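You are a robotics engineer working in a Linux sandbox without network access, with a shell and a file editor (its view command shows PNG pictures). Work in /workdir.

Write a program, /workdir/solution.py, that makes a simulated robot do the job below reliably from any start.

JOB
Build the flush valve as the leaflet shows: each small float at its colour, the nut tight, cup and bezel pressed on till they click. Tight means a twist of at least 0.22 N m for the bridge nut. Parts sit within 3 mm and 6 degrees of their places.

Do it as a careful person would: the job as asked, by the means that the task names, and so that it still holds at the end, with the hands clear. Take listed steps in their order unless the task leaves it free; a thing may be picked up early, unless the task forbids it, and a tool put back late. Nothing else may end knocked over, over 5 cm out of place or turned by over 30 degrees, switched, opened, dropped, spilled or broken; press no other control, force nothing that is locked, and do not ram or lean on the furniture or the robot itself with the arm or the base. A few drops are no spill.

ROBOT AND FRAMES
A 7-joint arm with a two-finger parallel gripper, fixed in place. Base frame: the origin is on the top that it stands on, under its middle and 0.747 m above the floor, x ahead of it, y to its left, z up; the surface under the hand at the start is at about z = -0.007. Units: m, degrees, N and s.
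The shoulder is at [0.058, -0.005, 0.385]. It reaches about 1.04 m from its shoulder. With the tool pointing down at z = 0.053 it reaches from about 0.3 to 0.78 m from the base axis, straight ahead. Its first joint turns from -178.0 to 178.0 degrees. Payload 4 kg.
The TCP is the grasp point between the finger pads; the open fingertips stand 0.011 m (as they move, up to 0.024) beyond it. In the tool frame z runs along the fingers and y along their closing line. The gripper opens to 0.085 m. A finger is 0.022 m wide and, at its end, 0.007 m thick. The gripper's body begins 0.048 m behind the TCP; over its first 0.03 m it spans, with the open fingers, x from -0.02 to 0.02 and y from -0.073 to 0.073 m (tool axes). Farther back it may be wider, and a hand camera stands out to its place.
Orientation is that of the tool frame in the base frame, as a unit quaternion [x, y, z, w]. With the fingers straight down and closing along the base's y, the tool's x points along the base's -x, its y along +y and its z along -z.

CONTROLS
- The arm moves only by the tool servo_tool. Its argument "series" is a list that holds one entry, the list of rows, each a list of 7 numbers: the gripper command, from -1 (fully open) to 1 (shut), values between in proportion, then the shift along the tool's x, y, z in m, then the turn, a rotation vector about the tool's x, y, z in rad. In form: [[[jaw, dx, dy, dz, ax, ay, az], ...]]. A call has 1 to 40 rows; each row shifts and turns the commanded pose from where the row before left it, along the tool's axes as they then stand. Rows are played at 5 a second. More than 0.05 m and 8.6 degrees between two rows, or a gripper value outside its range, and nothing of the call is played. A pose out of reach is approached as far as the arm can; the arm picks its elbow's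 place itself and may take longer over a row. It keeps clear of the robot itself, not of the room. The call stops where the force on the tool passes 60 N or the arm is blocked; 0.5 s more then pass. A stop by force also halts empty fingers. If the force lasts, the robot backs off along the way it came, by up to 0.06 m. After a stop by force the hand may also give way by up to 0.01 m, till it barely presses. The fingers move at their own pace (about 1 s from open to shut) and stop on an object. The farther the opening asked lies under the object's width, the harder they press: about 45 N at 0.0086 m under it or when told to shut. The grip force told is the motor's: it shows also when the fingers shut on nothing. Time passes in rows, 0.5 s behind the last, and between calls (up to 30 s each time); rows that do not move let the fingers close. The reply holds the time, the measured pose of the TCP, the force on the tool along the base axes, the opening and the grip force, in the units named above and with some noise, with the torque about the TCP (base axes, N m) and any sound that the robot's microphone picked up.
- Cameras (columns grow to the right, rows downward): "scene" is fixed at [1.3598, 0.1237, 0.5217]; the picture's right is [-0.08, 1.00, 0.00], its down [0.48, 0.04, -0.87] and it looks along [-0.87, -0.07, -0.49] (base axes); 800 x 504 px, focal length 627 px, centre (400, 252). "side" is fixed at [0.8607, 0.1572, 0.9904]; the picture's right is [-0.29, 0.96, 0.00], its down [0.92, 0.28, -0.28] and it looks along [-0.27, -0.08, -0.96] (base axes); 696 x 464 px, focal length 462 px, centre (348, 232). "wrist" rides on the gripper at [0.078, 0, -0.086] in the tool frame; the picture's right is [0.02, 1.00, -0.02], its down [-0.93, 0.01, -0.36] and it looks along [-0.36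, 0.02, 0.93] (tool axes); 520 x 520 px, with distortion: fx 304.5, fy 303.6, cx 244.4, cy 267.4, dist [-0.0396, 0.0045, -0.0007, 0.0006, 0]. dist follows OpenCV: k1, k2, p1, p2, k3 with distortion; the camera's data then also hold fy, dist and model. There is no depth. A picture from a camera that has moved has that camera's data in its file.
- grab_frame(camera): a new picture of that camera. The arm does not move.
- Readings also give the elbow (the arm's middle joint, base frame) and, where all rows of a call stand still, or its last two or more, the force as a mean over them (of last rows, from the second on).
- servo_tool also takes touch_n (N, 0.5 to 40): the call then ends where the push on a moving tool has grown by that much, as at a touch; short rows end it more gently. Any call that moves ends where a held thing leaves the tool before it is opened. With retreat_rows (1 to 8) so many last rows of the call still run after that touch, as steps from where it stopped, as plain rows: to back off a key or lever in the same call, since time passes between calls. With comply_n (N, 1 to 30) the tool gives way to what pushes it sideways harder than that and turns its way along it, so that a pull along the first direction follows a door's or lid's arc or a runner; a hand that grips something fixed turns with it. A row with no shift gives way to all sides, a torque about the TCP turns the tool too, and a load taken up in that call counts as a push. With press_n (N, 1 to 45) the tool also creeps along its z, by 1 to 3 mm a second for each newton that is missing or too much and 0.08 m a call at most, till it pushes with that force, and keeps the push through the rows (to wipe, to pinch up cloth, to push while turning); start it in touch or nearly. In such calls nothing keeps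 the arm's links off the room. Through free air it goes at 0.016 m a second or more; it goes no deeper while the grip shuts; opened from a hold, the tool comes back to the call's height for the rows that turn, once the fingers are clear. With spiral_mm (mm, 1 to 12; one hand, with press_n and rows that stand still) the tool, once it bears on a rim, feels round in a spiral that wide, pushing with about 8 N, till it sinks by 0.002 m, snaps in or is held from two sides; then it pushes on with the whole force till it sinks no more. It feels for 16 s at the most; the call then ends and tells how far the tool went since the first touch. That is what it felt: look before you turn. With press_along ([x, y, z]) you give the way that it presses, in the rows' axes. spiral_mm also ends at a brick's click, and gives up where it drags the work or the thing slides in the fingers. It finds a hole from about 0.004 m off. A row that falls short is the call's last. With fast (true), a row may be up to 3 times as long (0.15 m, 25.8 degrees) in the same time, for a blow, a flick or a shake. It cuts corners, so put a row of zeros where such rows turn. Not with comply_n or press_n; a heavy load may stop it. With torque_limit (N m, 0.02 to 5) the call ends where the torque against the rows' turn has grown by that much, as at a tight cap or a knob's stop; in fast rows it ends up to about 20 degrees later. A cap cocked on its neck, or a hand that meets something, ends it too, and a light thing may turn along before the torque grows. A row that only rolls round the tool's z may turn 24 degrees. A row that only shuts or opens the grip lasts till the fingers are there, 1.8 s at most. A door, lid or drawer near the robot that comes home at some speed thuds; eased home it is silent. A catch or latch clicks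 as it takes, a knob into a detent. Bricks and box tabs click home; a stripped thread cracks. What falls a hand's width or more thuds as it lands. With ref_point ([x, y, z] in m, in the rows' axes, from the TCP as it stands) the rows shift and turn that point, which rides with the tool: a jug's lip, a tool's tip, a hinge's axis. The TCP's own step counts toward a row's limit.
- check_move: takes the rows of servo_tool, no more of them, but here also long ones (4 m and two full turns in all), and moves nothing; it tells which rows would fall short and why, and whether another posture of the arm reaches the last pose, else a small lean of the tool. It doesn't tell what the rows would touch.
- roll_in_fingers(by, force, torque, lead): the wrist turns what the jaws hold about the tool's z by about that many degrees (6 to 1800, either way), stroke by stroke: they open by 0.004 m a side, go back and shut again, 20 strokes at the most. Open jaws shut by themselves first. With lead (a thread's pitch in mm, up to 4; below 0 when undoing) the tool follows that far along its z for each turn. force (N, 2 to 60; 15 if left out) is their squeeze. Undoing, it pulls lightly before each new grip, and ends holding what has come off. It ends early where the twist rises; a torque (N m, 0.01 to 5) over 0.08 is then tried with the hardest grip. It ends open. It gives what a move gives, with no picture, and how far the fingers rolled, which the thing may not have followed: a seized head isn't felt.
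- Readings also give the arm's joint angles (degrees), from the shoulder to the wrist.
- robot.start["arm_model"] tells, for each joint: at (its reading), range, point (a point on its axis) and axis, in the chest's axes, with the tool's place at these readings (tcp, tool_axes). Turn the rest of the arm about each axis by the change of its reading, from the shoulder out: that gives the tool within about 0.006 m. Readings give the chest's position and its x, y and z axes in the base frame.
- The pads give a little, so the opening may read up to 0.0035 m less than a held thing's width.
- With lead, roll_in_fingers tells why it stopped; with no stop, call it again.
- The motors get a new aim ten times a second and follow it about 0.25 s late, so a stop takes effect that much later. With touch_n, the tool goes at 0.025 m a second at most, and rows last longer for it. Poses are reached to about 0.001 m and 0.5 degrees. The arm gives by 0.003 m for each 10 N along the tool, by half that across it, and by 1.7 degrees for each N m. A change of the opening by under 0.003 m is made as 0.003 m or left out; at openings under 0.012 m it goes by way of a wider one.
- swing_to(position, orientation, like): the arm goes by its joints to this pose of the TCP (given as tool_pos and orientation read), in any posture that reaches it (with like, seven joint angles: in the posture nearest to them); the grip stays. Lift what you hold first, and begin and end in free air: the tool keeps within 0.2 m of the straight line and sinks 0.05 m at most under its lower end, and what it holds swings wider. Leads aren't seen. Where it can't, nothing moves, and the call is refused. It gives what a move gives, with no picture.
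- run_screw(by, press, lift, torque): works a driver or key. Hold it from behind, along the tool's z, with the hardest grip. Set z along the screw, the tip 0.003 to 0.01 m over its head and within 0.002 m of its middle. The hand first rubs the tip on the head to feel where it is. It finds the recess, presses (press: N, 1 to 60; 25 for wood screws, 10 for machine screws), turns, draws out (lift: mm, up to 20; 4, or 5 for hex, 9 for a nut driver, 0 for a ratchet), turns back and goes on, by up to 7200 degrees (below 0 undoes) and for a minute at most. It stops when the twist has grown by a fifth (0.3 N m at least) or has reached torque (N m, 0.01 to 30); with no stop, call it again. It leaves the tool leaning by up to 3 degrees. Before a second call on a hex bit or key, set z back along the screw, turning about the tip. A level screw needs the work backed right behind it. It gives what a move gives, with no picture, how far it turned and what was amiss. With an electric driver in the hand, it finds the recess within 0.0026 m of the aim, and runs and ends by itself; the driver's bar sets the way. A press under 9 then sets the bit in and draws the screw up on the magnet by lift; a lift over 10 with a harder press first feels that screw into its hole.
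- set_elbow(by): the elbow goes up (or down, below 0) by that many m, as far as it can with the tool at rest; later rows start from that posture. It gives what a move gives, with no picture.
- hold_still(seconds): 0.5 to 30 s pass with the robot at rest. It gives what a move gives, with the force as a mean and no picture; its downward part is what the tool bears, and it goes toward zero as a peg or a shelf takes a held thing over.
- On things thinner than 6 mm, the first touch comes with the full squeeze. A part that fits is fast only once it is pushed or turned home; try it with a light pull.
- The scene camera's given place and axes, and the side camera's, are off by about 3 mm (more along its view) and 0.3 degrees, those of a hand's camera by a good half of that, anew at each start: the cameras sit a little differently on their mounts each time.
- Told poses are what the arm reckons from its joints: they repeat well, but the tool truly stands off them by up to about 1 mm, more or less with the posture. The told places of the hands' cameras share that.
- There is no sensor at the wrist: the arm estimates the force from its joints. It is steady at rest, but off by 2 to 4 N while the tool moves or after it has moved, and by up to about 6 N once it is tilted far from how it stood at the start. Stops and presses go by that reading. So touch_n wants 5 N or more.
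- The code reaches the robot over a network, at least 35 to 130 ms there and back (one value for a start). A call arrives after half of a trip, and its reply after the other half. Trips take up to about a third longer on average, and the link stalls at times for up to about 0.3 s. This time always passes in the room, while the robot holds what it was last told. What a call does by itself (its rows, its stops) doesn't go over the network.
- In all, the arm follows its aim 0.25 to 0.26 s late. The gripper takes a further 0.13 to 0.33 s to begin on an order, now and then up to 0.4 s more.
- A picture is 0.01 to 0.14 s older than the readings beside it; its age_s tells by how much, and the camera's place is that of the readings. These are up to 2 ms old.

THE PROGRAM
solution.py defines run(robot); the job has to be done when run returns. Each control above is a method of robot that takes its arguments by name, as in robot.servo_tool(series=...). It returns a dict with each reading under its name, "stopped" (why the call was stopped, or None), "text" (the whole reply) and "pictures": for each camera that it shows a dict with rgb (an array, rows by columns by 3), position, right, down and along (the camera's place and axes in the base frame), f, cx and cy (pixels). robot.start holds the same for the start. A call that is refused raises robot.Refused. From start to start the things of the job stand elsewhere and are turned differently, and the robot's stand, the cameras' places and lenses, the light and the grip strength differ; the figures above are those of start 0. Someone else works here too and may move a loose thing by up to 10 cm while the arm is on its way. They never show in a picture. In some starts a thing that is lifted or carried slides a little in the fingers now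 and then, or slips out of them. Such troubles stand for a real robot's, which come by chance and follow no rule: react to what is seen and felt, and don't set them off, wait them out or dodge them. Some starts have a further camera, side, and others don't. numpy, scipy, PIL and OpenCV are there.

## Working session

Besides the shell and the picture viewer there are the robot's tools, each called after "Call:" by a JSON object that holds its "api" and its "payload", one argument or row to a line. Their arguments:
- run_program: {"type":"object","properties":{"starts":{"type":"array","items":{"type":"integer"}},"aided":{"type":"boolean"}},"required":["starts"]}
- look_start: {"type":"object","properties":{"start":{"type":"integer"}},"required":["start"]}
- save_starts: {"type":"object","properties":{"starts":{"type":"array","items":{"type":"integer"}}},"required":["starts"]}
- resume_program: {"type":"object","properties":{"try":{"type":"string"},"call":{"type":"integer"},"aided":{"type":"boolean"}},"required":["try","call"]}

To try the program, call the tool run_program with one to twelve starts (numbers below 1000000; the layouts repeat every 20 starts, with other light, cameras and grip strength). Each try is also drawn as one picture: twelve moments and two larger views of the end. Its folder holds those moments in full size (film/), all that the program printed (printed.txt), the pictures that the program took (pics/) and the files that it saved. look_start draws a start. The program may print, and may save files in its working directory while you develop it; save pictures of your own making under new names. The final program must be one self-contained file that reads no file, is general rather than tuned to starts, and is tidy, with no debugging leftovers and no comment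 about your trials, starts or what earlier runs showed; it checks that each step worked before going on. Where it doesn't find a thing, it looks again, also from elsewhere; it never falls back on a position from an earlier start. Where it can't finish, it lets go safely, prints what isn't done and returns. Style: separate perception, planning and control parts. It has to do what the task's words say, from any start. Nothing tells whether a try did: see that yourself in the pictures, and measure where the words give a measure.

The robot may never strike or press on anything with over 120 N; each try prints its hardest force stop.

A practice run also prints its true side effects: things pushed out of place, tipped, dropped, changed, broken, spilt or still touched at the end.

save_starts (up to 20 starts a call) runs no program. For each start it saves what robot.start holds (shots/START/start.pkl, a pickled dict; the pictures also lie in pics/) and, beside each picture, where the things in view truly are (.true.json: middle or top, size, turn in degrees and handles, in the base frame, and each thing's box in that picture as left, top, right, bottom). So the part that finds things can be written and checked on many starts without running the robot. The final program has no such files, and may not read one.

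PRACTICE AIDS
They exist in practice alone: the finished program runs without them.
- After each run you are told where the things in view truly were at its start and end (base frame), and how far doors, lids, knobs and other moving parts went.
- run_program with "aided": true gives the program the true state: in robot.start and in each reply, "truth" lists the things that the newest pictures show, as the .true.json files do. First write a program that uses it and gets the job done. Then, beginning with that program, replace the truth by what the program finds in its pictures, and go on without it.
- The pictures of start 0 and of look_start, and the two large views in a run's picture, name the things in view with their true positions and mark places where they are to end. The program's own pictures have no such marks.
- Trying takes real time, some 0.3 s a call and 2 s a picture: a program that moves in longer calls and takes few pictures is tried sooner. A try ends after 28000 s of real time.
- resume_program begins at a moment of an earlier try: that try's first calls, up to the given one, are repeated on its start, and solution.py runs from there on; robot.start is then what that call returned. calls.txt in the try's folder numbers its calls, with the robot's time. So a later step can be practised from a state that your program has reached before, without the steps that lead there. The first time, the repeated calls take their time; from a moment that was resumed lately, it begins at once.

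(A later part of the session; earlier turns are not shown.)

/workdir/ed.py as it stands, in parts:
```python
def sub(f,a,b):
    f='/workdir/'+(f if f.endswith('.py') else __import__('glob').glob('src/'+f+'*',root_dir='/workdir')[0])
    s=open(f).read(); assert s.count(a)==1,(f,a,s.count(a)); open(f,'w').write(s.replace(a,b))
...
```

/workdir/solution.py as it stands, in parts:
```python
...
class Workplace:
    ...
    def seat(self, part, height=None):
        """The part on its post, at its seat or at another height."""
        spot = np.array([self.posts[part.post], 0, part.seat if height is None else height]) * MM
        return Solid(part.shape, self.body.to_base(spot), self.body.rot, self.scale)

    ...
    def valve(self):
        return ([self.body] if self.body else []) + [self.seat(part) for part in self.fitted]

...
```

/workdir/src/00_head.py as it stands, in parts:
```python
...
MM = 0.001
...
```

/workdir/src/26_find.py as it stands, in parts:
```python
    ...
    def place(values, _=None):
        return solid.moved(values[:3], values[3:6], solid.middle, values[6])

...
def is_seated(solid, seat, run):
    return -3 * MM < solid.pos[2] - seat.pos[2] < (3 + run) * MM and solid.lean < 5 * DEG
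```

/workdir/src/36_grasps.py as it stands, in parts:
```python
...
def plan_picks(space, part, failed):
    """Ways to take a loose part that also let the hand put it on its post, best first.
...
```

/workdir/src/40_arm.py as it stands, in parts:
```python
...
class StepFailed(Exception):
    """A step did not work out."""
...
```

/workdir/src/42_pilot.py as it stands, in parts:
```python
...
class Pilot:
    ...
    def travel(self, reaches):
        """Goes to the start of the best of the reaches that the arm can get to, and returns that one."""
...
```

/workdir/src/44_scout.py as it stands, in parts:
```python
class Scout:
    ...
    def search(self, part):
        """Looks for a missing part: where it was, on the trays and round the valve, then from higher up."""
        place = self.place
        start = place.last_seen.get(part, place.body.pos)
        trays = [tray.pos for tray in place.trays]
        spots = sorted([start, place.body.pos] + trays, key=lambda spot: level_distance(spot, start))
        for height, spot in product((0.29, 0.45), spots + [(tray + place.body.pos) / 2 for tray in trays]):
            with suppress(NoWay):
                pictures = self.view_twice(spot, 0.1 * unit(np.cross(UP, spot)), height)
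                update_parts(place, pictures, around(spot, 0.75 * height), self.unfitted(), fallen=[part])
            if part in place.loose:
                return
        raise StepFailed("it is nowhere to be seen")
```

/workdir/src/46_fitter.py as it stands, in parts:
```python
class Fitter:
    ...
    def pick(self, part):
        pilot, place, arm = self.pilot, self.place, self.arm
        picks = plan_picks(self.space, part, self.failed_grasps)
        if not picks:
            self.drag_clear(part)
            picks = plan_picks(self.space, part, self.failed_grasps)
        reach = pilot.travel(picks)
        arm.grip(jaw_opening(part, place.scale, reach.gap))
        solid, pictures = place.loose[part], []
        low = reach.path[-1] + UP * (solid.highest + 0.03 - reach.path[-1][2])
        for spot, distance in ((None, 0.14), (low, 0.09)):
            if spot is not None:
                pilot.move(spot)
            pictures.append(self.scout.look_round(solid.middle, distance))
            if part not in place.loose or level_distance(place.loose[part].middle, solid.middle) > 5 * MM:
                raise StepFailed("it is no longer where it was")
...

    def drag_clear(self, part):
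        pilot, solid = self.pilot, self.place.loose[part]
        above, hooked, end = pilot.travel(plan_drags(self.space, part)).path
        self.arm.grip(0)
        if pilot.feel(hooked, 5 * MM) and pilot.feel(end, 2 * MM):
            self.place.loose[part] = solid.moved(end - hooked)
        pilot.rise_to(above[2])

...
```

```bash
cd /workdir && cat src/32_space.py src/34_views.py src/36_grasps.py; cat b.sh sm.sh lg.sh dbg.py rs.py
```

```text
TRAVEL_STEP, TRAVEL_TURN, LEAST_SLACK, AMPLE_ROOM = 0.025, 7 * DEG, 1.5 * DEG, 0.02


def fill_with_balls(shape):
    """Balls (x, y, z, radius) that fill a shape's boxes, with bare points on their corners."""
    balls = []
    for box in shape.boxes:
        radius = (box[:, 1] - box[:, 0]).min() / 2
        ticks = [np.linspace(low + radius, high - radius, int(np.ceil((high - low - 2 * radius) / radius / 1.6 - 1e-6)) + 1)
                 for low, high in box]
        for spots, size in ((ticks, radius), (box, 0.0)):
            balls += [(*centre, size) for centre in np.stack(np.meshgrid(*spots), -1).reshape(-1, 3)]
    return np.array(balls).reshape(-1, 4)


def hand_balls(opening, held=None):
    """The hand, the wrist and what the fingers hold, as balls in the tool frame."""
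    balls = [fill_with_balls(Shape(boxes=HAND_BOXES + finger_boxes(opening))),
             [(0, 0, -z, 0.042 if z < 0.26 else 0.055) for z in np.arange(0.115, 0.33, 0.025)]]
    if held is not None:
        rim = held.to_base(held.shape.outline(-UP)[0][::3])
        balls.append(np.c_[rim, np.zeros(len(rim))])
    return np.vstack(balls)


def clearances(centres, radii, obstacles):
    """For each set of balls (first axis), the least room beyond the obstacles' margins."""
    radii, points = np.broadcast_to(radii, centres.shape[:-1]).ravel(), centres.reshape(-1, 3)
    room, lows, highs = np.full(len(points), AMPLE_ROOM), points.T - radii, points.T + radii
    for obstacle in obstacles:
        low, high = obstacle.solid.bounds(obstacle.margin + AMPLE_ROOM)
        near = np.flatnonzero(np.all([(highs[k] > low[k]) & (lows[k] < high[k]) for k in range(3)], 0))
        if len(near):
            room[near] = np.minimum(room[near], obstacle.solid.distance(points[near]) - radii[near] - obstacle.margin)
    return room.reshape(len(centres), -1).min(1)


def balls_at(balls, pos, rot):
    """The balls' centres with the tool at each pose."""
    return pos[..., None, :] + balls[:, :3] @ np.swapaxes(rot, -1, -2)


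def straight(start, end, rot):
    """Poses along a line, without the first."""
    spots = np.linspace(start, end, 2 + int(np.linalg.norm(end - start) / TRAVEL_STEP))[1:]
    return spots, np.tile(rot, (len(spots), 1, 1))


def arc(start, start_rot, end, end_rot, long_way):
    """Poses round the base from one pose to another, without the first; the hand turns the short or the long way."""
    round_base, turning = bearing(end) - bearing(start), heading_of(end_rot) - heading_of(start_rot)
    twist = wrap(turning - round_base)
    sweep = round_base + twist - long_way * np.copysign(2 * np.pi, twist)
    lean = turn_vector(turn(-UP * turning) @ end_rot @ start_rot.T)
    radii = np.hypot(*start[:2]), np.hypot(*end[:2])
    length = np.linalg.norm([max(radii) * round_base, radii[1] - radii[0], end[2] - start[2]])
    shares = np.linspace(0, 1, 2 + int(max(length / TRAVEL_STEP, (abs(sweep) + np.linalg.norm(lean)) / TRAVEL_TURN)))[1:]
    radius, angle, z = (np.array([radii[0], bearing(start), start[2]])
                        + np.outer(shares, [radii[1] - radii[0], round_base, end[2] - start[2]])).T
    return (np.c_[radius * np.cos(angle), radius * np.sin(angle), z],
            np.array([turn(UP * sweep * share) @ turn(lean * share) @ start_rot for share in shares]))


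@dataclass
class Reach:
    """Places that the TCP visits in turn with one orientation. `way` holds the poses that lead to the first."""
    path: np.ndarray
    rot: np.ndarray
    cost: float = 0.0
    grasp: Solid = None
    gap: float = 0.0
    way: tuple = None


class Space:
    """Tells where the arm can be, and how it gets there, without touching the things of the workplace."""

    FOREARM_RADIUS = 0.055
    EASY_RADIUS = 0.55

    def __init__(self, kinematics, place):
        self.kinematics, self.place = kinematics, place

    def room(self, pos, rot, balls, obstacles):
        centres = balls_at(balls, pos, rot)
        lowest = (centres[..., 2] - balls[:, 3]).reshape(len(centres), -1).min(1)
        return np.where(lowest < self.place.table_z, -1.0, clearances(centres, balls[:, 3], obstacles))

    def rank(self, reaches, balls, obstacles):
        """The reaches that are clear and within the joints' ranges, cheapest first."""
        if not reaches:
            return []
        paths, rots = np.array([r.path for r in reaches]), np.array([r.rot for r in reaches])
        room = self.room(paths, rots[:, None], balls, obstacles)
        slack = np.min([self.kinematics.best_slack(paths[:, stage], rots) for stage in range(paths.shape[1])], 0)
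        cost = (np.array([r.cost for r in reaches]) + 6 * np.exp(-np.maximum(room, 0) / (4 * MM))
                + 4 * np.exp(-np.maximum(slack, 0) / (6 * DEG)))
        return [replace(reaches[k], cost=cost[k]) for k in np.argsort(cost) if room[k] > 0 and slack[k] > LEAST_SLACK]

    def ways(self, pos, rot, reach, balls):
        """Ways for the hand that go up, across and down to a reach, lowest first.

        Across, they pass over wherever the valve may have been pushed to meanwhile.
        """
        goal, obstacles = reach.path[0], self.place.obstacles()
        allowed = np.minimum(self.room(np.array([pos, goal]), np.array([rot, reach.rot]), balls, obstacles) - 2 * MM, 0)
        for level in self.place.table_z + np.array([0.0, 0.16, 0.2, 0.23, 0.26, 0.3, 0.35, 0.42]):
            for pull in (0.0, 1.5):
                tops = []
                for end in (pos, goal):
                    rise = max(level - end[2], 0)
                    tops.append(end + rise * UP + min(pull * rise, 1) * (self.EASY_RADIUS * unit(end * FLAT) - end * FLAT))
                up, down = straight(pos, tops[0], rot), straight(tops[1], goal, reach.rot)
                if any(self.room(*leg, balls, obstacles).min() < least for leg, least in zip((up, down), allowed)):
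                    continue
                for long_way in (False, True):
                    across = arc(tops[0], rot, tops[1], reach.rot, long_way)
                    if self.room(*across, balls, obstacles + self.place.valve_range()).min() > 5 * MM:
                        yield tuple(np.concatenate(column) for column in zip(up, across, down))

    def route(self, arm, reaches, balls):
        """The best of the reaches that the arm can get to and go through from where it is, with its way."""
        options = []
        for reach in reaches[:24]:
            if options and reach.cost > min(option.cost for option in options) - 0.8:
                break
            ways = list(islice(self.ways(arm.aim_pos, arm.aim_rot, reach, balls), 6))
            runs = [(np.r_[spots, reach.path], np.r_[rots, [reach.rot] * len(reach.path)]) for spots, rots in ways]
            for way, (postures, arrived) in zip(ways, self.kinematics.trace(arm.joints, runs)):
                slack = self.kinematics.slack(postures)
                forearm = clearances(self.kinematics.forearm_points(postures), self.FOREARM_RADIUS, self.place.obstacles())
                if arrived and slack.min() > min(LEAST_SLACK, slack[0]) - DEG and forearm.min() >= min(0, forearm[0]):
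                    strain = len(way[0]) / 60 + 0.5 * (np.abs(postures[-1, 2::2]).max() / (120 * DEG)) ** 4
                    options.append(replace(reach, way=way, cost=reach.cost + strain))
        return min(options, key=lambda option: option.cost, default=None)

    def postures_over(self, reaches, height, balls):
        """Poses high over the reaches, each with a posture from which the arm has a way to them."""
        for reach in reaches[:12]:
            pos = self.EASY_RADIUS * unit(reach.path[0] * FLAT) + height * UP
            for joints, arrived in zip(*self.kinematics.postures(pos[None], reach.rot[None])):
                arm = SimpleNamespace(aim_pos=pos, aim_rot=reach.rot, joints=joints)
                if arrived and self.kinematics.slack(joints[None])[0] > 0 and self.route(arm, [reach], balls):
                    yield pos, reach.rot, joints


HEADINGS = np.arange(0, 360, 15) * DEG


def plan_views(space, mount, eye, points):
    """Ways to hold the camera at `eye` so that it shows the points, best first."""
    fingers, reaches = Shape(boxes=finger_boxes(FULL_OPENING)), []
    aim, best_ray = unit(np.mean(points, 0) - eye), unit(mount.axes[2] - 0.2 * mount.axes[1])
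    for heading in HEADINGS:
        for tilt in np.arange(-20, 71, 10) * DEG:
            rot = tool_frame(heading, tilt)
            pos, off_axis = eye - rot @ mount.eye, np.arccos(min(aim @ rot @ best_ray, 1))
            if off_axis < 25 * DEG:
                missed = 1 - mount.would_show(points, pos, rot, fingers).mean()
                reaches.append(Reach(pos[None], rot, 10 * missed + 2 * off_axis))
    return space.rank(reaches, hand_balls(FULL_OPENING) + (0, 0, 0, 0.01), space.place.obstacles())


TILTS, LYING_TILTS = np.array([-30, -20, -10, 0, 10, 20, 30, 38, 45]) * DEG, np.array([-55, -45, -35, 50, 60, 70]) * DEG
PICK_GAP, RELEASE_GAP, HOVER = 6 * MM, 4 * MM, 0.08


def jaw_opening(part, scale, gap=0.0):
    return min(part.width * MM * scale + 2 * gap, FULL_OPENING)


def working_hand(part, scale, gap):
    """The room that the hand takes up between holding the part and standing open around it."""
    return np.unique(np.r_[hand_balls(jaw_opening(part, scale)), hand_balls(jaw_opening(part, scale, gap))], axis=0)


def holding(part, scale, tilt, lying=False):
    """The part in the tool frame when a hand with that tilt to its axis takes it.

    On a lying part the pads must not stand out beyond its side, which rests on the ground.
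    """
    rot, side = tool_frame(0, tilt), np.copysign(PAD_HALF_WIDTH, tilt)
    corner = rot @ (-side, 0, tip_reach(jaw_opening(part, scale)))
    offset, height = PAD_HALF_WIDTH * (np.cos(tilt) - abs(np.sin(tilt))), part.grip_height * MM * scale
    if lying:
        offset = max(offset, 2 * PAD_HALF_WIDTH * np.cos(tilt) - jaw_opening(part, scale) / 2 + 2.5 * MM, 0)
        height = min(height, part.shape.height * scale - 9 * MM - offset * abs(np.tan(tilt)))
    return Solid(part.shape, corner + (np.sign(side) * offset, 0, -height), scale=scale).seen_from(np.zeros(3), rot)


def tool_pose(grasp, solid):
    """The tool's pose that puts what it holds at the solid's place."""
    rot = solid.rot @ grasp.rot.T
    return solid.pos - rot @ grasp.pos, rot


def spun(part, solid, flips=False):
    """The solid turned in the ways that leave it looking the same."""
    ends = [solid] + [solid.moved(spin=solid.rot[:, 0] * np.pi, about=solid.middle)] * (flips and part.fits_either_way_up)
    return [end.moved(spin=end.axis * angle) for end in ends for angle in (HEADINGS if part.is_round else (0, np.pi))]


def nearest_tool_pose(part, grasp, solid, rot):
    """Of the tool poses that put a held part at the solid's place, the one turned least from `rot`."""
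    now = grasp.carried_by(np.zeros(3), rot)
    solid = max(spun(part, solid, flips=True), key=lambda each: (each.rot * now.rot).sum())
    if part.is_round:
        solid = solid.moved(spin=solid.axis * (turn_vector(now.rot @ solid.rot.T) @ solid.axis))
    return tool_pose(grasp, solid)


def sighting_spots(above, rot):
    """Two places behind a place over the valve, from which the camera sees the valve past the fingers."""
    back, aside = unit(np.cross(rot[:, 1], UP)), unit(rot[:, 1] * FLAT)
    return [above + 0.05 * back + side * 0.04 * aside for side in (-1, 1)]


def plan_placings(space, part, grasp):
    """Ways to put a held part on its post, best first.

    Each path has two places to sight the post from, the place over it and the lowest that the hand can reach.
    """
    place, reaches = space.place, []
    balls, obstacles = working_hand(part, place.scale, RELEASE_GAP), place.obstacles(part, 2 * MM)
    lifts = np.linspace(1, 0, 24) ** 1.5 * (part.entry - part.seat + 5) * MM * place.scale
    engaged = lifts <= (lifts[0] - 13 * MM if part.fastening == "loose" else 0)
    for seat in spun(part, place.seat(part)):
        pos, rot = tool_pose(grasp, seat)
        room = np.minimum.accumulate(space.room(pos + lifts[:, None] * UP, rot, balls, obstacles))
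        lowest = min((balls_at(balls, pos, rot)[:, 2] - balls[:, 3]).min(), seat.pos[2])
        for least in (0.0, 3 * MM):
            if (engaged & (room > least)).any():
                slide, over = lifts[room > least].min(), pos + lifts[0] * UP
                sights = sighting_spots(pos + UP * (place.valve_top() + 0.02 - lowest), rot)
                reaches.append(Reach(np.array([*sights, over, pos + slide * UP]), rot, (slide / 0.035) ** 2, grasp=grasp))
    return space.rank(reaches, balls, obstacles)


def from_above(pos):
    return pos + np.linspace(HOVER, 0, 5)[:, None] * UP


def grasp_choices(part, scale, lying):
    """Ways to hold a part, each with its cost, cheapest first: at any tilt, also higher up or off its middle."""
    shifts = [(0, 0, 0)]
    if not part.is_round:
        shifts += [(along, 0, 0) for along in (-20, 20, -40, 40)]
    elif not lying and part.grip_height < 10 and part.shape.height > 18 * MM:
        shifts += [(0, 0, 11 - part.grip_height)]
    choices = []
    for tilt in LYING_TILTS if lying else TILTS:
        grasp = holding(part, scale, tilt, lying)
        for shift in shifts:
            cost = abs(tilt - part.best_tilt) / (15 * DEG) + abs(shift[0]) / 20 + shift[2] / 3
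            choices.append((cost, grasp.moved(-grasp.rot @ shift * MM)))
    return sorted(choices, key=lambda choice: choice[0])


def pick_obstacles(place, part):
    return place.obstacles(part, 2 * MM if place.is_on_valve(place.loose[part]) else 8 * MM)


def plan_picks(space, part, failed):
    """Ways to take a loose part that also let the hand put it on its post, best first.

    Hand orientations like those that have failed before come last.
    """
    place, options = space.place, []
    lying = place.loose[part].lean > 45 * DEG
    for cost, grasp in grasp_choices(part, place.scale, lying):
        if options and cost > options[0].cost:
            break
        picks, poses = [], [tool_pose(grasp, solid) for solid in spun(part, place.loose[part], flips=lying)]
        for gap, pinch in ((PICK_GAP, 0), (2 * MM, 2)):
            reaches = [Reach(from_above(pos), rot, grasp=grasp, gap=gap,
                             cost=cost + pinch + 10 * abs(rot[2, 1]) + 3 * sum((rot * bad).sum() > 2.8 for bad in failed))
                       for pos, rot in poses]
            picks += space.rank(reaches, working_hand(part, place.scale, gap), pick_obstacles(place, part))
        for placing in plan_placings(space, part, grasp)[:1] if picks else ():
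            options += [replace(pick, cost=pick.cost + placing.cost) for pick in picks]
        options.sort(key=lambda option: option.cost)
    return options


def pick_is_clear(space, part, reach):
    balls = working_hand(part, space.place.scale, reach.gap)
    return space.room(reach.path, reach.rot, balls, pick_obstacles(space.place, part)).min() > -1.5 * MM


def plan_drags(space, part):
    """Ways to draw a hemmed-in part into the open, with a corner of the shut fingertips in its bore."""
    solid, obstacles = space.place.loose[part], space.place.obstacles(part)
    if solid.lean > 10 * DEG or part.post != "tube" or part is CENTRE_BUTTON or space.place.is_on_valve(solid):
        return []
    rim, shifts = solid.to_base(solid.shape.outline(UP)[0]), grid(0.02, 0.005)
    shift = shifts[clearances(rim + shifts[:, None], 0.0, obstacles).argmax()]
    reaches = []
    for heading in HEADINGS:
        for tilt in (35 * DEG, -30 * DEG):
            rot = tool_frame(heading, tilt)
            corner = rot @ (-np.copysign(PAD_HALF_WIDTH, tilt), 0, tip_reach(0))
            pos = solid.top - 3.5 * MM * UP - corner - 1.5 * MM * unit(rot[:, 2] * FLAT)
            reaches.append(Reach(np.array([pos + HOVER * UP, pos, pos + shift]), rot))
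    return space.rank(reaches, hand_balls(0), obstacles)


def fingertip_gap(part, scale):
    """The opening that sets both fingertips on a fitted part's top, clear of whatever stands out of it."""
    gaps = {CUP: 38.2, RING_BUTTON: 23, CENTRE_BUTTON: 2, BEZEL: 44.6}
    return gaps.get(part, 31 if part.post == "tube" else 10) * MM * scale


def plan_pushes(space, part, solid):
    """The fingers' opening, and ways to come down on a part that has caught on its post."""
    place, reaches, opening = space.place, [], fingertip_gap(part, space.place.scale)
    for heading, tilt in product(HEADINGS, np.array([0, 20, 38]) * DEG):
        rot = tool_frame(heading, tilt)
        tip = rot @ (-PAD_HALF_WIDTH * np.sign(tilt), 0, tip_reach(opening))
        pos = place.seat(part).pos * FLAT + UP * solid.highest - tip
        reaches.append(Reach(np.linspace(pos * FLAT + UP * (place.valve_top() + 0.05), pos, 6), rot, 3 * tilt))
    return opening, space.rank(reaches, hand_balls(opening), place.obstacles(part, 0.0))


def plan_fastenings(space, part):
    """The fingers' opening, and ways to come down along a fitted part's axis: round the nut, or onto a rim."""
    place, rest = space.place, space.place.seat(part, part.seat + part.run)
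    if part.fastening == "screwed":
        opening = jaw_opening(part, place.scale, RELEASE_GAP)
        pos = rest.to_base(part.grip_height * MM * UP) + tip_reach(jaw_opening(part, place.scale)) * UP
    else:
        opening = fingertip_gap(part, place.scale)
        pos = rest.top + tip_reach(opening) * UP
    above = rest.pos * FLAT + UP * (place.valve_top() + 0.05)
    reaches = [Reach(np.array([above, *sighting_spots(above, rot), pos]), rot) for rot in map(tool_frame, HEADINGS)]
    return opening, space.rank(reaches, hand_balls(opening), place.fixtures)


def plan_set_downs(space, part, grasp, near):
    """Ways to stand a held part on a free spot near the given solid, or else to lay it down as that lies."""
    place, reaches = space.place, []
    for shift in grid(0.06, 0.03):
        ground = place.ground(near.middle + shift)
        upright = Solid(part.shape, near.middle * FLAT + shift + UP * ground, scale=place.scale)
        for cost, spot in enumerate([upright, near.moved(shift + UP * (ground - place.ground(near.middle)))]):
            for solid in spun(part, spot.moved(MM * UP), flips=True):
                pos, rot = tool_pose(grasp, solid)
                if rot[2, 2] < -0.5:
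                    reaches.append(Reach(from_above(pos), rot, 3 * cost + np.linalg.norm(shift) / 0.03))
    return space.rank(reaches, np.r_[working_hand(part, place.scale, PICK_GAP), hand_balls(0, grasp)], place.obstacles())
#!/bin/bash
cd /workdir; cat src/*.py "$@" > solution.py; python3 -m pyflakes solution.py 2>/dev/null; python3 -c "exec(open('solution.py').read())"; wc -l solution.py
#!/bin/bash
for r in "$@"; do echo -n "$r"; grep -E "=====|^body |^on post|^hold|^felt|snap|roll_|FAILED" runs/$r/log.txt | sed -E 's/ +/ /g; s/ \]/]/' | awk '/=====/{printf "\n%s: ", $2" "$3; next} /^body/{printf "b%s ", $NF; next} /^hold/{printf "h%s%s ", $4, ($5=="SLID"?"SLID":""); next} /^felt/{printf "[%s %s ", substr($2,1,1), $NF; next} /snap/{printf "SNAP %s ", $3; next} /roll_/{printf "ROLL "; next} /FAILED/{printf "FAIL "; next} /^on post/{for(i=1;i<=NF;i++) if($i=="sup") printf "P%s(%s %s) ", $(i+1), $(i-3), $(i-1)}' | sed -E 's/([^0-9])0\./\1./g'; echo; done
#!/bin/bash
# lg.sh run from to
sed -n "/$2/,/$3/p" runs/$1/log.txt | sed -E 's/stopped in row ([0-9]+): the force on the tool changed by as much as was asked[^|]*/TOUCH\1/g; s/np.float64//g; s/, .press_along.: \[[^]]*\]//; s/  +/ /g; s/\[ /[/g' | cut -c1-${4:-260}

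import pickle, time, traceback
np.set_printoptions(precision=2, suppress=True, linewidth=200)
_log = open('log.txt', 'w'); _n = [0]; TRUTH = {}; _tag = ['']; _pl = [None]
def D(*a): print(*a, file=_log, flush=True)
_call = Arm.call
def call(self, control, **k):
    try: r = _call(self, control, **k); _n[0] += 1
    except self.robot.Refused as e: D('  REFUSED', control, e); raise
    extra = ','.join('%s=%s' % (a, b) for a, b in k.items() if a not in ('series', 'position', 'orientation', 'like'))
    st = (r['stopped'] or '').replace('the force on the tool changed by as much as was asked', 'TOUCH')[:90]
    D('  #%d' % _n[0], control[:5], extra, 'p', (self.pos / MM).round(1), 'e', ((self.pos - self.aim_pos) / MM).round(1), 'F', self.force, 'Mz', r['moment'][2], 'w %.1f/%.0f' % (self.opening / MM, self.squeeze), st, r.get('heard') or '')
    if self.let_go and _pl[0].hold: print('LETGO', _tag[0], _n[0])
    if r.get('heard') and r['heard'] != 'snap': print('HEARD', r['heard'], _n[0])
    return r
Arm.call = call
def frame(self, camera):
    r = self.robot.grab_frame(camera=camera); _n[0] += 1
    TRUTH.update({t['name']: t for t in r.get('truth') or []})
    who = [f.name for f in traceback.extract_stack() if f.name in ('overview', 'study_body', 'study_tray', 'search', 'follow_body', 'pick', 'close_on', 'put', 'insert', 'withdraw', 'approach', 'view_post')]
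    tag = (who[-1] if who else '') + ' ' + _tag[0]
    with open('pics.pkl', 'ab') as f: pickle.dump((_n[0], camera, r['pictures'][camera], self.opening, dict(TRUTH), tag, state()), f)
    D('  #%d' % _n[0], 'picture', tag, 't=%.0f' % self.reply['time_s'])
    return r['pictures'][camera]
Arm.frame = frame
def state():
    P = _pl[0]; pl = P.place; so = lambda s: s and (s.pos, s.rot, s.scale)
    return dict(table_z=pl.table_z, scale=pl.scale, body=so(pl.body), posts=dict(pl.posts), loose={p.name: so(s) for p, s in pl.loose.items()}, fitted=[p.name for p in pl.fitted],
                trays=[(t.shape.boxes.max((0, 2))[:2], t.pos, t.rot) for t in pl.trays], leaflet=[so(o.solid) for o in pl.fixtures[1:]], mount=(P.mount.eye, P.mount.axes),
                hold=P.hold and (P.hold.part.name, so(P.hold.solid), so(P.hold.looks), P.hold.support), joints=P.arm.joints)
def wrapf(owner, name, after):
    f = owner[name] if isinstance(owner, dict) else getattr(owner, name)
    def g(*a, **k):
        pre = a[0].solid if name == 'follow' else None
        r = f(*a, **k); after(r, *a, **({'pre': pre} if pre else {})); return r
    owner.__setitem__(name, g) if isinstance(owner, dict) else setattr(owner, name, g)
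def terr(name, s):
    t = TRUTH.get(name); return '' if not t else 'TRUE d%s tilt %s' % (((np.array(t['centre']) - s.middle) / MM).round(1), t['tilt'])
G = globals(); _mb = measure_body
wrapf(Pilot, '__init__', lambda r, s, robot: (_pl.__setitem__(0, s), pickle.dump(robot.start, open('start.pkl', 'wb'))))
wrapf(Pilot, 'travel', lambda r, s, R: D('travel n=%d cost %.1f tilt %.0f gap %.0f q' % (len(R), r.cost, np.degrees(np.arcsin(r.rot[2, 0])), r.gap / MM), np.degrees(s.arm.joints).round()))
wrapf(Pilot, 'change_posture', lambda r, *a: print('SWING', _n[0]))
wrapf(Fitter, 'push_down', lambda r, *a: print('PUSH', _n[0]))
wrapf(Fitter, 'drag_clear', lambda r, *a: print('DRAG', _n[0]))
wrapf(Scout, 'survey', lambda r, s: (D('survey scale %.3f z %.1f' % (s.place.scale, s.place.table_z / MM), s.place.posts), (len(s.place.loose), len(s.place.trays), len(s.place.fixtures)) != (13, 2, 2) and print('SURVEY', len(s.place.loose), len(s.place.trays), len(s.place.fixtures))))
wrapf(G, 'measure_body', lambda r, pl, P: D('body', len(P), (r[1].values[:3] / MM), (r[1].values[3:] / DEG), 'sup %.2f' % r[1].support))
wrapf(G, 'find_on_post', lambda r, part, P, pl: D('on post', part.name, (r[0].pos - pl.seat(part).pos) / MM, 'lean %.1f sup %.2f' % (r[0].lean / DEG, r[1].support), terr(part.name, pl.seat(part))))
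wrapf(G, 'update_parts', lambda r, pl, *a: D('parts seen', len(r), 'known', len(pl.loose), 'missing', [p.name for p in a[2] if p not in pl.loose], [(p.name, terr(p.name, s)) for p, s in r.items() if p.name in TRUTH and np.linalg.norm(TRUTH[p.name]['centre'] - s.middle) > 0.004]))
wrapf(Hold, 'follow', lambda r, h, P, pre: D('hold', r, 'sup %.2f/%.2f' % (h.fit(h.looks, P, 0.1)[1], h.support), '' if pre is h.solid else 'SLID %s %.1f' % ((h.solid.middle - pre.middle) @ pre.rot / MM, turn_vector(h.solid.rot @ pre.rot.T)[1] / DEG), terr(h.part.name, h.solid.carried_by(P.hand.pos, P.hand.rot))))
wrapf(Pilot, 'feel', lambda r, s, *a: s.hold and D('felt', r, 'part at', (s.place.body.to_local(s.held().pos) / MM).round(1)))
def _lr(P, s, *a):
    v = share_in_view(s.place.body, [P], s.place.valve()[1:])
    if v > 0.1: D('bodyinview %.2f' % v, 'sup %.2f shown %.0f' % (lambda f: (f.support, f.shown))(_mb(s.place, [P])[1]))
wrapf(Scout, 'look_round', _lr)
_fit = Fitter.fit
def fit(self, part): _tag[0] = part.name; D('=====', part.name, 'cpu %.0f' % time.process_time()); _fit(self, part)
Fitter.fit = fit
_init = StepFailed.__init__
StepFailed.__init__ = lambda s, m: (D('FAILED', m), _init(s, m + ' #%d' % _n[0]))[0]
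# rs.py RUN N [nparts] [extra code file]: builds a resuming solution.py from the state at the first picture at/after call N
import sys,base64,zlib,pickle,os
from pv import pics
run,n=sys.argv[1],int(sys.argv[2]); R=pics(run); st=R[min([k for k in R if k>=n] or [max(R)])][6]
start=pickle.load(open(f'runs/{run}/start.pkl','rb')); base={k:start[k] for k in ('arm_model','chest position','chest axes')}
open('/tmp/res.py','w').write(f'''
import base64
_st, _base = pickle.loads(base64.b64decode({base64.b64encode(pickle.dumps((st,base)))!r}))
NAME = {{p.name: p for p in PARTS}}
def before(f): pass
def after(f): pass
def run(robot):
    r = robot.hold_still(seconds=0.5); robot.start.update(r); robot.start.update(_base); robot.start['pictures'] = robot.grab_frame(camera='wrist')['pictures']
    pilot = Pilot(robot); scout = Scout(pilot); fitter = Fitter(pilot, scout); pl, st = pilot.place, _st
    pilot.arm.jaw = float(np.clip(1 - 2 * (pilot.arm.opening - 0.007 * (pilot.arm.squeeze > 10)) / FULL_OPENING, -1, 1))
    pl.table_z, pl.scale, pl.posts = st['table_z'], st['scale'], st['posts']; pilot.mount.eye, pilot.mount.axes = st['mount']
    pl.body = Solid(BODY, *st['body']); pl.loose = {{NAME[k]: Solid(NAME[k].shape, *v) for k, v in st['loose'].items()}}; pl.fitted = [NAME[k] for k in st['fitted']]
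    pl.trays = [Solid(tray_rim(*h), p, r) for h, p, r in st['trays']]; pl.fixtures += [Obstacle(Solid(LEAFLET, *s), 0.02) for s in st['leaflet']]
    todo = [p for p in PARTS if p not in pl.fitted][:{sys.argv[3]}]
    todo = before(fitter) or todo
    for p in todo: fitter.fit(p); print('fitted', p.name, _n[0])
    after(fitter)
'''+(open(sys.argv[4]).read() if len(sys.argv)>4 else ''))
os.system('./b.sh dbg.py /tmp/res.py')
```

```bash
cd /workdir && cat ed.py && python3 - <<'E'
from ed import *
sub('44','''            if part in place.loose:
                return
        raise StepFailed("it is nowhere to be seen")''','''            if part in place.loose:
                return True
        return False''')
sub('44','"""Looks for a missing part: where it was, on the trays and round the valve, then from higher up."""','"""Returns whether a missing part is found: where it was, on the trays or round the valve."""')
sub('46','''        picks = plan_picks(self.space, part, self.failed_grasps)
        if not picks:
            self.drag_clear(part)
            picks = plan_picks(self.space, part, self.failed_grasps)
        reach = pilot.travel(picks)
''','''        reach = self.go_over(part)
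''')
sub('46','''    def drag_clear(self, part):''','''    def go_over(self, part):
        """Takes the hand over a loose part. One that there is no way to is forgotten, to be looked for afresh."""
        try:
            picks = plan_picks(self.space, part, self.failed_grasps)
            if not picks:
                self.drag_clear(part)
                picks = plan_picks(self.space, part, self.failed_grasps)
            return self.pilot.travel(picks)
        except NoWay:
            self.place.last_seen[part] = self.place.loose.pop(part).middle
            raise

    def drag_clear(self, part):''')
sub('26','return -3 * MM < solid.pos[2] - seat.pos[2] <','return -4 * MM < solid.pos[2] - seat.pos[2] <')
E
./b.sh dbg.py; ls runs | tail -5; ./lg.sh 018_start7 '#1 ' 'NOPE' 200 | head -90
```

```text
def sub(f,a,b):
    f='/workdir/'+(f if f.endswith('.py') else __import__('glob').glob('src/'+f+'*',root_dir='/workdir')[0])
    s=open(f).read(); assert s.count(a)==1,(f,a,s.count(a)); open(f,'w').write(s.replace(a,b))
def between(f,a,b,new):
    f='/workdir/'+(f if f.endswith('.py') else __import__('glob').glob('src/'+f+'*',root_dir='/workdir')[0])
    s=open(f).read(); assert s.count(a)==1,(f,a,s.count(a)); i=s.index(a); j=s.index(b,i+1) if b else len(s); open(f,'w').write(s[:i]+new+s[j:])
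2028 solution.py
016_start6
016_start7
016_start8
017_start8
018_start7
 #1 servo p [411.1 311.6 233.2] e [0.5 0.9 -0.3] F [0.7 1.3 -1.8] Mz -0.09 w 85.0/0 
travel n=91 cost 0.6 tilt -10 gap 0 q [13. 46. -59. 98. 54. 67. 59.]
 #2 picture view_post valve seal t=123
 #3 servo p [409.3 321.1 233.4] e [-0. 0.5 -0.1] F [2.2 1.3 -0.6] Mz 0.14 w 85.0/0 
travel n=89 cost 0.7 tilt -10 gap 0 q [22. 38. -24. 91. 6. 57. -74.]
 #4 picture view_post valve seal t=130
body 2 [0.34 0.54 0.29] [0.07 -0.02 0.01 -0.01] sup 0.77
on post valve seal [-0.6 0.41 80.64] lean 6.0 sup 0.51 TRUE d[-0.3 0.8 74.5] tilt 15
 #5 servo p [411.2 311.8 232.7] e [0.3 0.7 -0.8] F [1.5 0.6 -0.8] Mz 0.16 w 85.0/0 
travel n=91 cost 0.8 tilt -10 gap 0 q [13. 46. -59. 98. 54. 67. 59.]
 #6 picture view_post valve seal t=137
 #7 servo p [410.1 321.6 233.8] e [0.4 0.4 0.3] F [1.6 -0.8 -0.4] Mz 0.08 w 85.0/0 
travel n=89 cost 0.7 tilt -10 gap 0 q [22. 38. -24. 91. 6. 56. -75.]
 #8 picture view_post valve seal t=144
body 4 [-0.01 0.02 0.27] [0.02 -0.02 0.02 -0.01] sup 0.75
on post valve seal [-0.49 0.46 80.44] lean 6.9 sup 0.51 TRUE d[-0.3 0.8 74.5] tilt 15
 #9 servo p [410.3 316.5 202.2] e [-0. 0.3 -0.5] F [1.9 2.1 -1.1] Mz 0.01 w 85.0/0 
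travel n=64 cost 1.9 tilt 0 gap 0 q [15. 44. -44. 97. 36. 54. 2.]
 #10 picture approach valve seal t=150
body 1 [0.27 -0.17 -0.17] [-0.02 -0.03 -0. -0. ] sup 0.72
 #11 servo p [410.3 316.5 202.2] e [-0. 0.3 -0.5] F [2. 2. -1.] Mz 0.01 w 29.5/0 
 #12 servo touch_n=8 p [410.9 316.8 132.1] e [0. 0. 0.] F [0.7 0.7 0.9] Mz 0.17 w 29.5/1 stopped in row 38: TOUCH; the commanded pose now lies on the row's line, as far along as t 
 #13 servo p [410.5 316.9 202.7] e [-0.4 0.1 0. ] F [1.9 -0.4 0.5] Mz 0.06 w 29.5/0 
 #14 servo p [410.6 316.9 202.7] e [-0.3 0.1 0. ] F [1.9 -0.4 0.5] Mz 0.05 w 85.0/0 
 #15 servo p [359.3 278.2 202.5] e [-0. -0.7 -0.2] F [1.2 1.6 -0.9] Mz -0.04 w 85.0/0 
 #16 picture withdraw valve seal t=165
 #17 servo p [436.8 257.7 202.3] e [0.2 -0.5 -0.4] F [0.8 2.2 -0.9] Mz 0.14 w 85.0/0 
 #18 picture withdraw valve seal t=167
body 1 [-0.04 -0.47 -0.11] [-0.08 -0.03 -0.01 0. ] sup 0.78
body 2 [-0.14 -0.4 -0.41] [-0.16 -0.05 0.02 0.02] sup 0.77
on post valve seal [0.48 -0.23 75.74] lean 12.6 sup 0.69 TRUE d[-0.2 0.2 74.5] tilt 14
 #19 servo p [410.6 310.6 233.5] e [-0.3 -0.4 0. ] F [1. 1.4 -2.1] Mz -0.06 w 85.0/0 
travel n=91 cost 0.5 tilt -10 gap 0 q [13. 45. -58. 99. 53. 66. 59.]
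 #20 picture view_post valve seal t=172
 #21 servo p [409. 321.1 233.6] e [-0.5 0.5 0.1] F [1.1 2.2 -1.3] Mz 0.06 w 85.0/0 
travel n=89 cost 0.7 tilt -10 gap 0 q [22. 38. -23. 91. 5. 57. -74.]
 #22 picture view_post valve seal t=178
body 4 [0.03 0.1 -0.06] [-0.01 0. -0. 0.01] sup 0.71
on post valve seal [0.07 0.16 77.59] lean 1.8 sup 0.47 TRUE d[-0.2 0.1 74.5] tilt 14
FAILED it is stuck on its post
 #23 servo p [410.1 311.6 233.3] e [-0.8 0.5 -0.2] F [2.2 -1. -1.3] Mz 0.02 w 85.0/0 
travel n=91 cost 0.8 tilt -10 gap 0 q [13. 46. -59. 99. 54. 67. 59.]
 #24 picture view_post valve seal t=187
 #25 servo p [409. 321.1 233.1] e [-0.5 0.4 -0.4] F [1.6 0.3 -1.1] Mz 0.1 w 85.0/0 
travel n=89 cost 0.7 tilt -10 gap 0 q [23. 38. -23. 92. 5. 56. -74.]
 #26 picture view_post valve seal t=193
body 2 [0.03 0.27 0.28] [0.12 -0.02 0.02 -0.01] sup 0.78
on post valve seal [-0.4 0.22 80.04] lean 5.9 sup 0.53 TRUE d[-0.2 -0.2 74.5] tilt 14
 #27 servo p [410.6 311.3 233.1] e [-0.2 0.1 -0.4] F [1.1 0.3 0.2] Mz 0.05 w 85.0/0 
travel n=91 cost 0.8 tilt -10 gap 0 q [13. 46. -59. 99. 54. 66. 59.]
 #28 picture view_post valve seal t=200
 #29 servo p [409.4 321.4 233.4] e [-0.2 0.3 -0.1] F [1.2 1.7 -0.5] Mz 0.1 w 85.0/0 
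travel n=89 cost 0.7 tilt -10 gap 0 q [23. 37. -22. 92. 5. 56. -74.]
 #30 picture view_post valve seal t=207
body 4 [-0.03 0.11 0.25] [0.05 -0.02 0.03 -0.01] sup 0.75
on post valve seal [0.31 -0.19 76.61] lean 13.1 sup 0.68 TRUE d[-0.2 -0.3 74.5] tilt 14
 #31 servo p [409.8 316.8 202.5] e [-0.4 0.5 -0.2] F [1.7 0.5 -2.3] Mz 0.04 w 85.0/0 
travel n=64 cost 1.9 tilt 0 gap 0 q [15. 44. -44. 97. 37. 54. 2.]
 #32 picture approach valve seal t=214
body 1 [0.36 -0.45 -0.15] [-0.02 -0.02 0. -0. ] sup 0.73
 #33 servo p [409.8 316.8 202.6] e [-0.4 0.5 -0.1] F [1.5 0.5 -2.6] Mz 0.04 w 29.5/0 
 #34 servo touch_n=8 p [410.9 317.3 127.4] e [0.7 1. -0.4] F [3.1 1.5 2.6] Mz 0.14 w 29.9/2 
 #35 servo p [410. 316.1 201.7] e [-0.2 -0.2 -1. ] F [1.7 0.8 -1.1] Mz 0.03 w 29.5/0 
 #36 servo p [409.8 316.5 201.7] e [-0.4 0.2 -1. ] F [1.6 0.9 -1.1] Mz 0.03 w 85.0/0 
 #37 servo p [358.2 278. 201.6] e [-0.4 -0.3 -1.1] F [1.6 1.6 -0.5] Mz 0.16 w 85.0/0 
 #38 picture withdraw valve seal t=228
 #39 servo p [435.6 257.3 201.4] e [-0.3 -0.3 -1.3] F [-0.6 1.2 0.2] Mz 0.14 w 85.0/0 
 #40 picture withdraw valve seal t=230
body 1 [0.36 -0.51 -0.21] [-0.07 -0.03 -0. -0. ] sup 0.87
body 2 [0.22 -0.4 -0.53] [-0.14 -0.07 0.02 0.01] sup 0.86
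on post valve seal [0.47 -0.15 -0.43] lean 0.1 sup 0.75 TRUE d[0.6 0.1 -1.5] tilt 0
```

Call:
{"api": "run_program", "payload": {
  "starts": [7,8,1,17],
  "aided": true
}}

```text
start 7: the program ran to its end; ended at 255 s after 74 calls; force stops 0; side effects: none; picture: runs/019_start7/film.png
truly, at the start (base frame, m): flush valve body middle [0.41, 0.316, 0.072], turned -116.0 degrees; valve seal middle [0.518, -0.009, 0.003], turned 84.0 degrees; valve piston middle [0.453, -0.002, 0.009], turned 104.0 degrees; main float middle [0.512, 0.116, 0.015], turned 36.0 degrees; long float stop middle [0.547, 0.526, 0.018], turned 164.0 degrees; half flush float middle [0.36, 0.028, 0.01], turned 132.0 degrees; short float stop middle [0.437, 0.124, 0.006], turned 113.0 degrees; full flush float middle [0.371, 0.12, 0.01], turned -8.0 degrees; valve bridge middle [0.368, 0.611, 0.001], turned -112.0 degrees; ring button middle [0.471, 0.523, 0.009], turned -145.0 degrees; centre button middle [0.405, 0.075, 0.013], turned 52.0 degrees; bridge nut middle [0.412, 0.516, 0.003], turned -106.0 degrees; button cup middle [0.453, 0.618, 0.011], turned 16.0 degrees; button bezel middle [0.54, 0.601, 0.004], turned -91.0 degrees; flush valve leaflet middle [0.175, 0.385, 0.125], turned 92.0 degrees; button tray middle [0.468, 0.581, -0.002], turned 70.0 degrees
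truly, at the end (base frame, m): flush valve body middle [0.41, 0.316, 0.072], turned -116.0 degrees; valve seal middle [0.517, -0.011, 0.003], turned 142.0 degrees; valve piston middle [0.453, -0.002, 0.009], turned 104.0 degrees; main float middle [0.512, 0.116, 0.015], turned 36.0 degrees; long float stop middle [0.547, 0.526, 0.018], turned 164.0 degrees; half flush float middle [0.36, 0.028, 0.01], turned 132.0 degrees; short float stop middle [0.437, 0.124, 0.006], turned 113.0 degrees; full flush float middle [0.371, 0.12, 0.01], turned -8.0 degrees; valve bridge middle [0.368, 0.611, 0.001], turned -112.0 degrees; ring button middle [0.471, 0.523, 0.009], turned -145.0 degrees; centre button middle [0.405, 0.075, 0.013], turned 52.0 degrees; bridge nut middle [0.412, 0.516, 0.003], turned -106.0 degrees; button cup middle [0.453, 0.618, 0.011], turned 16.0 degrees; button bezel middle [0.54, 0.601, 0.004], turned -91.0 degrees; float tray middle [0.438, 0.053, -0.002], turned 84.0 degrees
truly, parts that move: welcome box left front ear turns from 90 (shut) to 0 (open) degrees: -0 at the start, -0 to -0 on the way, -0 at the end
LETGO valve seal 34
HEARD thud 34
valve seal: it slipped out of the fingers #36; trying again
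valve seal: there is no room for the hand #41; trying again
valve seal: there is no room for the hand #45; trying again
valve seal: there is no room for the hand #49; trying again
valve seal: there is no room for the hand #53; trying again
valve seal: there is no room for the hand #57; trying again
valve seal: there is no room for the hand #61; trying again
valve seal: there is no room for the hand #65; trying again
valve seal: there is no room for the hand #69; trying again
Stopped: there is no room for the hand #73. Not done: valve seal, valve piston, main float, short float stop, long float stop, full flush float, half flush float, valve bridge, bridge nut, button cup, ring button, centre button, button bezel.

start 8: the program ran to its end; ended at 931 s after 540 calls; force stops 0; side effects: none; picture: runs/019_start8/film.png
truly, at the start (base frame, m): flush valve body middle [0.488, -0.003, 0.075], turned -145.0 degrees; valve seal middle [0.76, -0.152, 0.001], turned 124.0 degrees; valve piston middle [0.718, -0.06, 0.007], turned -127.0 degrees; main float middle [0.262, 0.259, 0.014], turned 61.0 degrees; long float stop middle [0.406, 0.306, 0.017], turned 40.0 degrees; half flush float middle [0.554, -0.195, 0.008], turned -9.0 degrees; short float stop middle [0.64, -0.098, 0.004], turned 3.0 degrees; full flush float middle [0.621, -0.245, 0.008], turned 136.0 degrees; valve bridge middle [0.293, 0.154, -0.001], turned -34.0 degrees; ring button middle [0.404, 0.261, 0.007], turned -1.0 degrees; centre button middle [0.639, -0.15, 0.011], turned -151.0 degrees; bridge nut middle [0.359, 0.2, 0.001], turned 114.0 degrees; button cup middle [0.66, -0.195, 0.009], turned 4.0 degrees; button bezel middle [0.351, 0.321, 0.002], turned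 -44.0 degrees; flush valve leaflet middle [0.32, -0.251, 0.123], turned 138.0 degrees; float tray middle [0.658, -0.16, -0.004], turned 124.0 degrees
truly, at the end (base frame, m): flush valve body middle [0.488, -0.003, 0.075], turned -145.0 degrees; valve seal middle [0.488, -0.003, 0.029], turned 65.0 degrees; valve piston middle [0.487, -0.004, 0.049], turned 177.0 degrees; main float middle [0.488, -0.003, 0.082], turned 35.0 degrees; long float stop middle [0.53, 0.026, 0.046], turned 180.0 degrees; half flush float middle [0.529, 0.026, 0.083], turned 134.0 degrees; short float stop middle [0.447, -0.032, 0.033], turned 111.0 degrees; full flush float middle [0.446, -0.032, 0.057], turned -85.0 degrees; valve bridge middle [0.487, -0.003, 0.118], turned -145.0 degrees; ring button middle [0.487, -0.003, 0.178], turned -39.0 degrees; centre button middle [0.487, -0.002, 0.182], turned 159.0 degrees; bridge nut middle [0.488, -0.003, 0.13], turned -35.0 degrees; button cup middle [0.488, -0.003, 0.164], turned 10.0 degrees; button bezel middle [0.488, -0.003, 0.175], turned -97.0 degrees; float tray middle [0.658, -0.16, -0.004], turned 124.0 degrees; flush valve leaflet middle [0.32, -0.251, 0.123], turned 138.0 degrees
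LETGO valve seal 50
half flush float: it is no longer where it was #244; trying again
half flush float: it is no longer where it was #247; trying again
The flush valve is built.

start 1: the program ran to its end; ended at 1077 s after 675 calls; force stops 0; side effects: none; picture: runs/019_start1/film.png
truly, at the start (base frame, m): flush valve body middle [0.519, -0.114, 0.077], turned -86.0 degrees; valve seal middle [0.841, -0.283, 0.009], turned 129.0 degrees; valve piston middle [0.754, -0.216, 0.015], turned -155.0 degrees; main float middle [0.343, 0.15, 0.022], turned 180.0 degrees; long float stop middle [0.513, 0.128, 0.024], turned 69.0 degrees; half flush float middle [0.683, -0.377, 0.016], turned 127.0 degrees; short float stop middle [0.693, -0.218, 0.012], turned -29.0 degrees; full flush float middle [0.611, -0.321, 0.016], turned 121.0 degrees; valve bridge middle [0.292, 0.029, 0.007], turned -56.0 degrees; ring button middle [0.445, 0.057, 0.015], turned 107.0 degrees; centre button middle [0.685, -0.269, 0.019], turned -165.0 degrees; bridge nut middle [0.367, 0.064, 0.009], turned -109.0 degrees; button cup middle [0.755, -0.353, 0.017], turned -2.0 degrees; button bezel middle [0.419, 0.208, 0.01], turned -131.0 degrees; flush valve leaflet middle [0.372, -0.338, 0.131], turned 122.0 degrees; float tray middle [0.735, -0.301, 0.005], turned 129.0 degrees
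truly, at the end (base frame, m): flush valve body middle [0.519, -0.114, 0.077], turned -86.0 degrees; valve seal middle [0.519, -0.114, 0.034], turned 61.0 degrees; valve piston middle [0.518, -0.114, 0.053], turned 138.0 degrees; main float middle [0.518, -0.114, 0.083], turned 139.0 degrees; long float stop middle [0.515, -0.068, 0.05], turned -61.0 degrees; half flush float middle [0.515, -0.068, 0.084], turned 71.0 degrees; short float stop middle [0.523, -0.161, 0.038], turned 99.0 degrees; full flush float middle [0.522, -0.161, 0.06], turned 174.0 degrees; valve bridge middle [0.519, -0.115, 0.116], turned -86.0 degrees; ring button middle [0.518, -0.114, 0.171], turned 110.0 degrees; centre button middle [0.518, -0.115, 0.174], turned -102.0 degrees; bridge nut middle [0.519, -0.114, 0.127], turned -96.0 degrees; button cup middle [0.519, -0.114, 0.158], turned 64.0 degrees; button bezel middle [0.519, -0.114, 0.168], turned -158.0 degrees; flush valve leaflet middle [0.372, -0.338, 0.131], turned 122.0 degrees
full flush float: it is no longer where it was #231; trying again
DRAG 294
valve bridge: it is no longer where it was #297; trying again
bridge nut: it sat badly in the fingers #344; trying again
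The flush valve is built.

start 17: the program ran to its end; ended at 1150 s after 724 calls; force stops 0; side effects: none; picture: runs/019_start17/film.png
truly, at the start (base frame, m): flush valve body middle [0.559, 0.048, 0.081], turned 111.0 degrees; valve seal middle [0.872, -0.101, 0.009], turned 142.0 degrees; valve piston middle [0.828, -0.15, 0.016], turned -1.0 degrees; main float middle [0.789, -0.032, 0.022], turned 169.0 degrees; long float stop middle [0.759, -0.115, 0.025], turned -51.0 degrees; half flush float middle [0.707, -0.166, 0.017], turned 113.0 degrees; short float stop middle [0.736, -0.093, 0.013], turned -53.0 degrees; full flush float middle [0.782, -0.222, 0.017], turned -4.0 degrees; valve bridge middle [0.335, 0.107, 0.007], turned -35.0 degrees; ring button middle [0.46, 0.181, 0.016], turned 20.0 degrees; centre button middle [0.492, 0.227, 0.02], turned -110.0 degrees; bridge nut middle [0.399, 0.144, 0.01], turned -177.0 degrees; button cup middle [0.316, 0.206, 0.018], turned 134.0 degrees; button bezel middle [0.389, 0.256, 0.01], turned 94.0 degrees; button tray middle [0.392, 0.181, 0.005], turned 135.0 degrees
truly, at the end (base frame, m): flush valve body middle [0.559, 0.048, 0.081], turned 111.0 degrees; valve seal middle [0.56, 0.049, 0.036], turned 58.0 degrees; valve piston middle [0.559, 0.048, 0.055], turned 120.0 degrees; main float middle [0.559, 0.047, 0.087], turned -65.0 degrees; long float stop middle [0.577, 0.002, 0.052], turned 44.0 degrees; half flush float middle [0.576, 0.003, 0.088], turned -121.0 degrees; short float stop middle [0.542, 0.093, 0.04], turned -64.0 degrees; full flush float middle [0.541, 0.093, 0.063], turned -52.0 degrees; valve bridge middle [0.56, 0.048, 0.122], turned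 -69.0 degrees; ring button middle [0.559, 0.047, 0.179], turned 7.0 degrees; centre button middle [0.559, 0.048, 0.183], turned 153.0 degrees; bridge nut middle [0.559, 0.048, 0.133], turned 111.0 degrees; button cup middle [0.559, 0.048, 0.165], turned 141.0 degrees; button bezel middle [0.559, 0.048, 0.176], turned -64.0 degrees; flush valve leaflet middle [0.359, -0.15, 0.132], turned 136.0 degrees; button tray middle [0.392, 0.181, 0.005], turned 135.0 degrees
SURVEY 11 3 2
PUSH 69
ring button: it would not go on #547; trying again
ring button: it is no longer where it was #550; trying again
centre button: there is no room for the hand #595; trying again
The flush valve is built.
```

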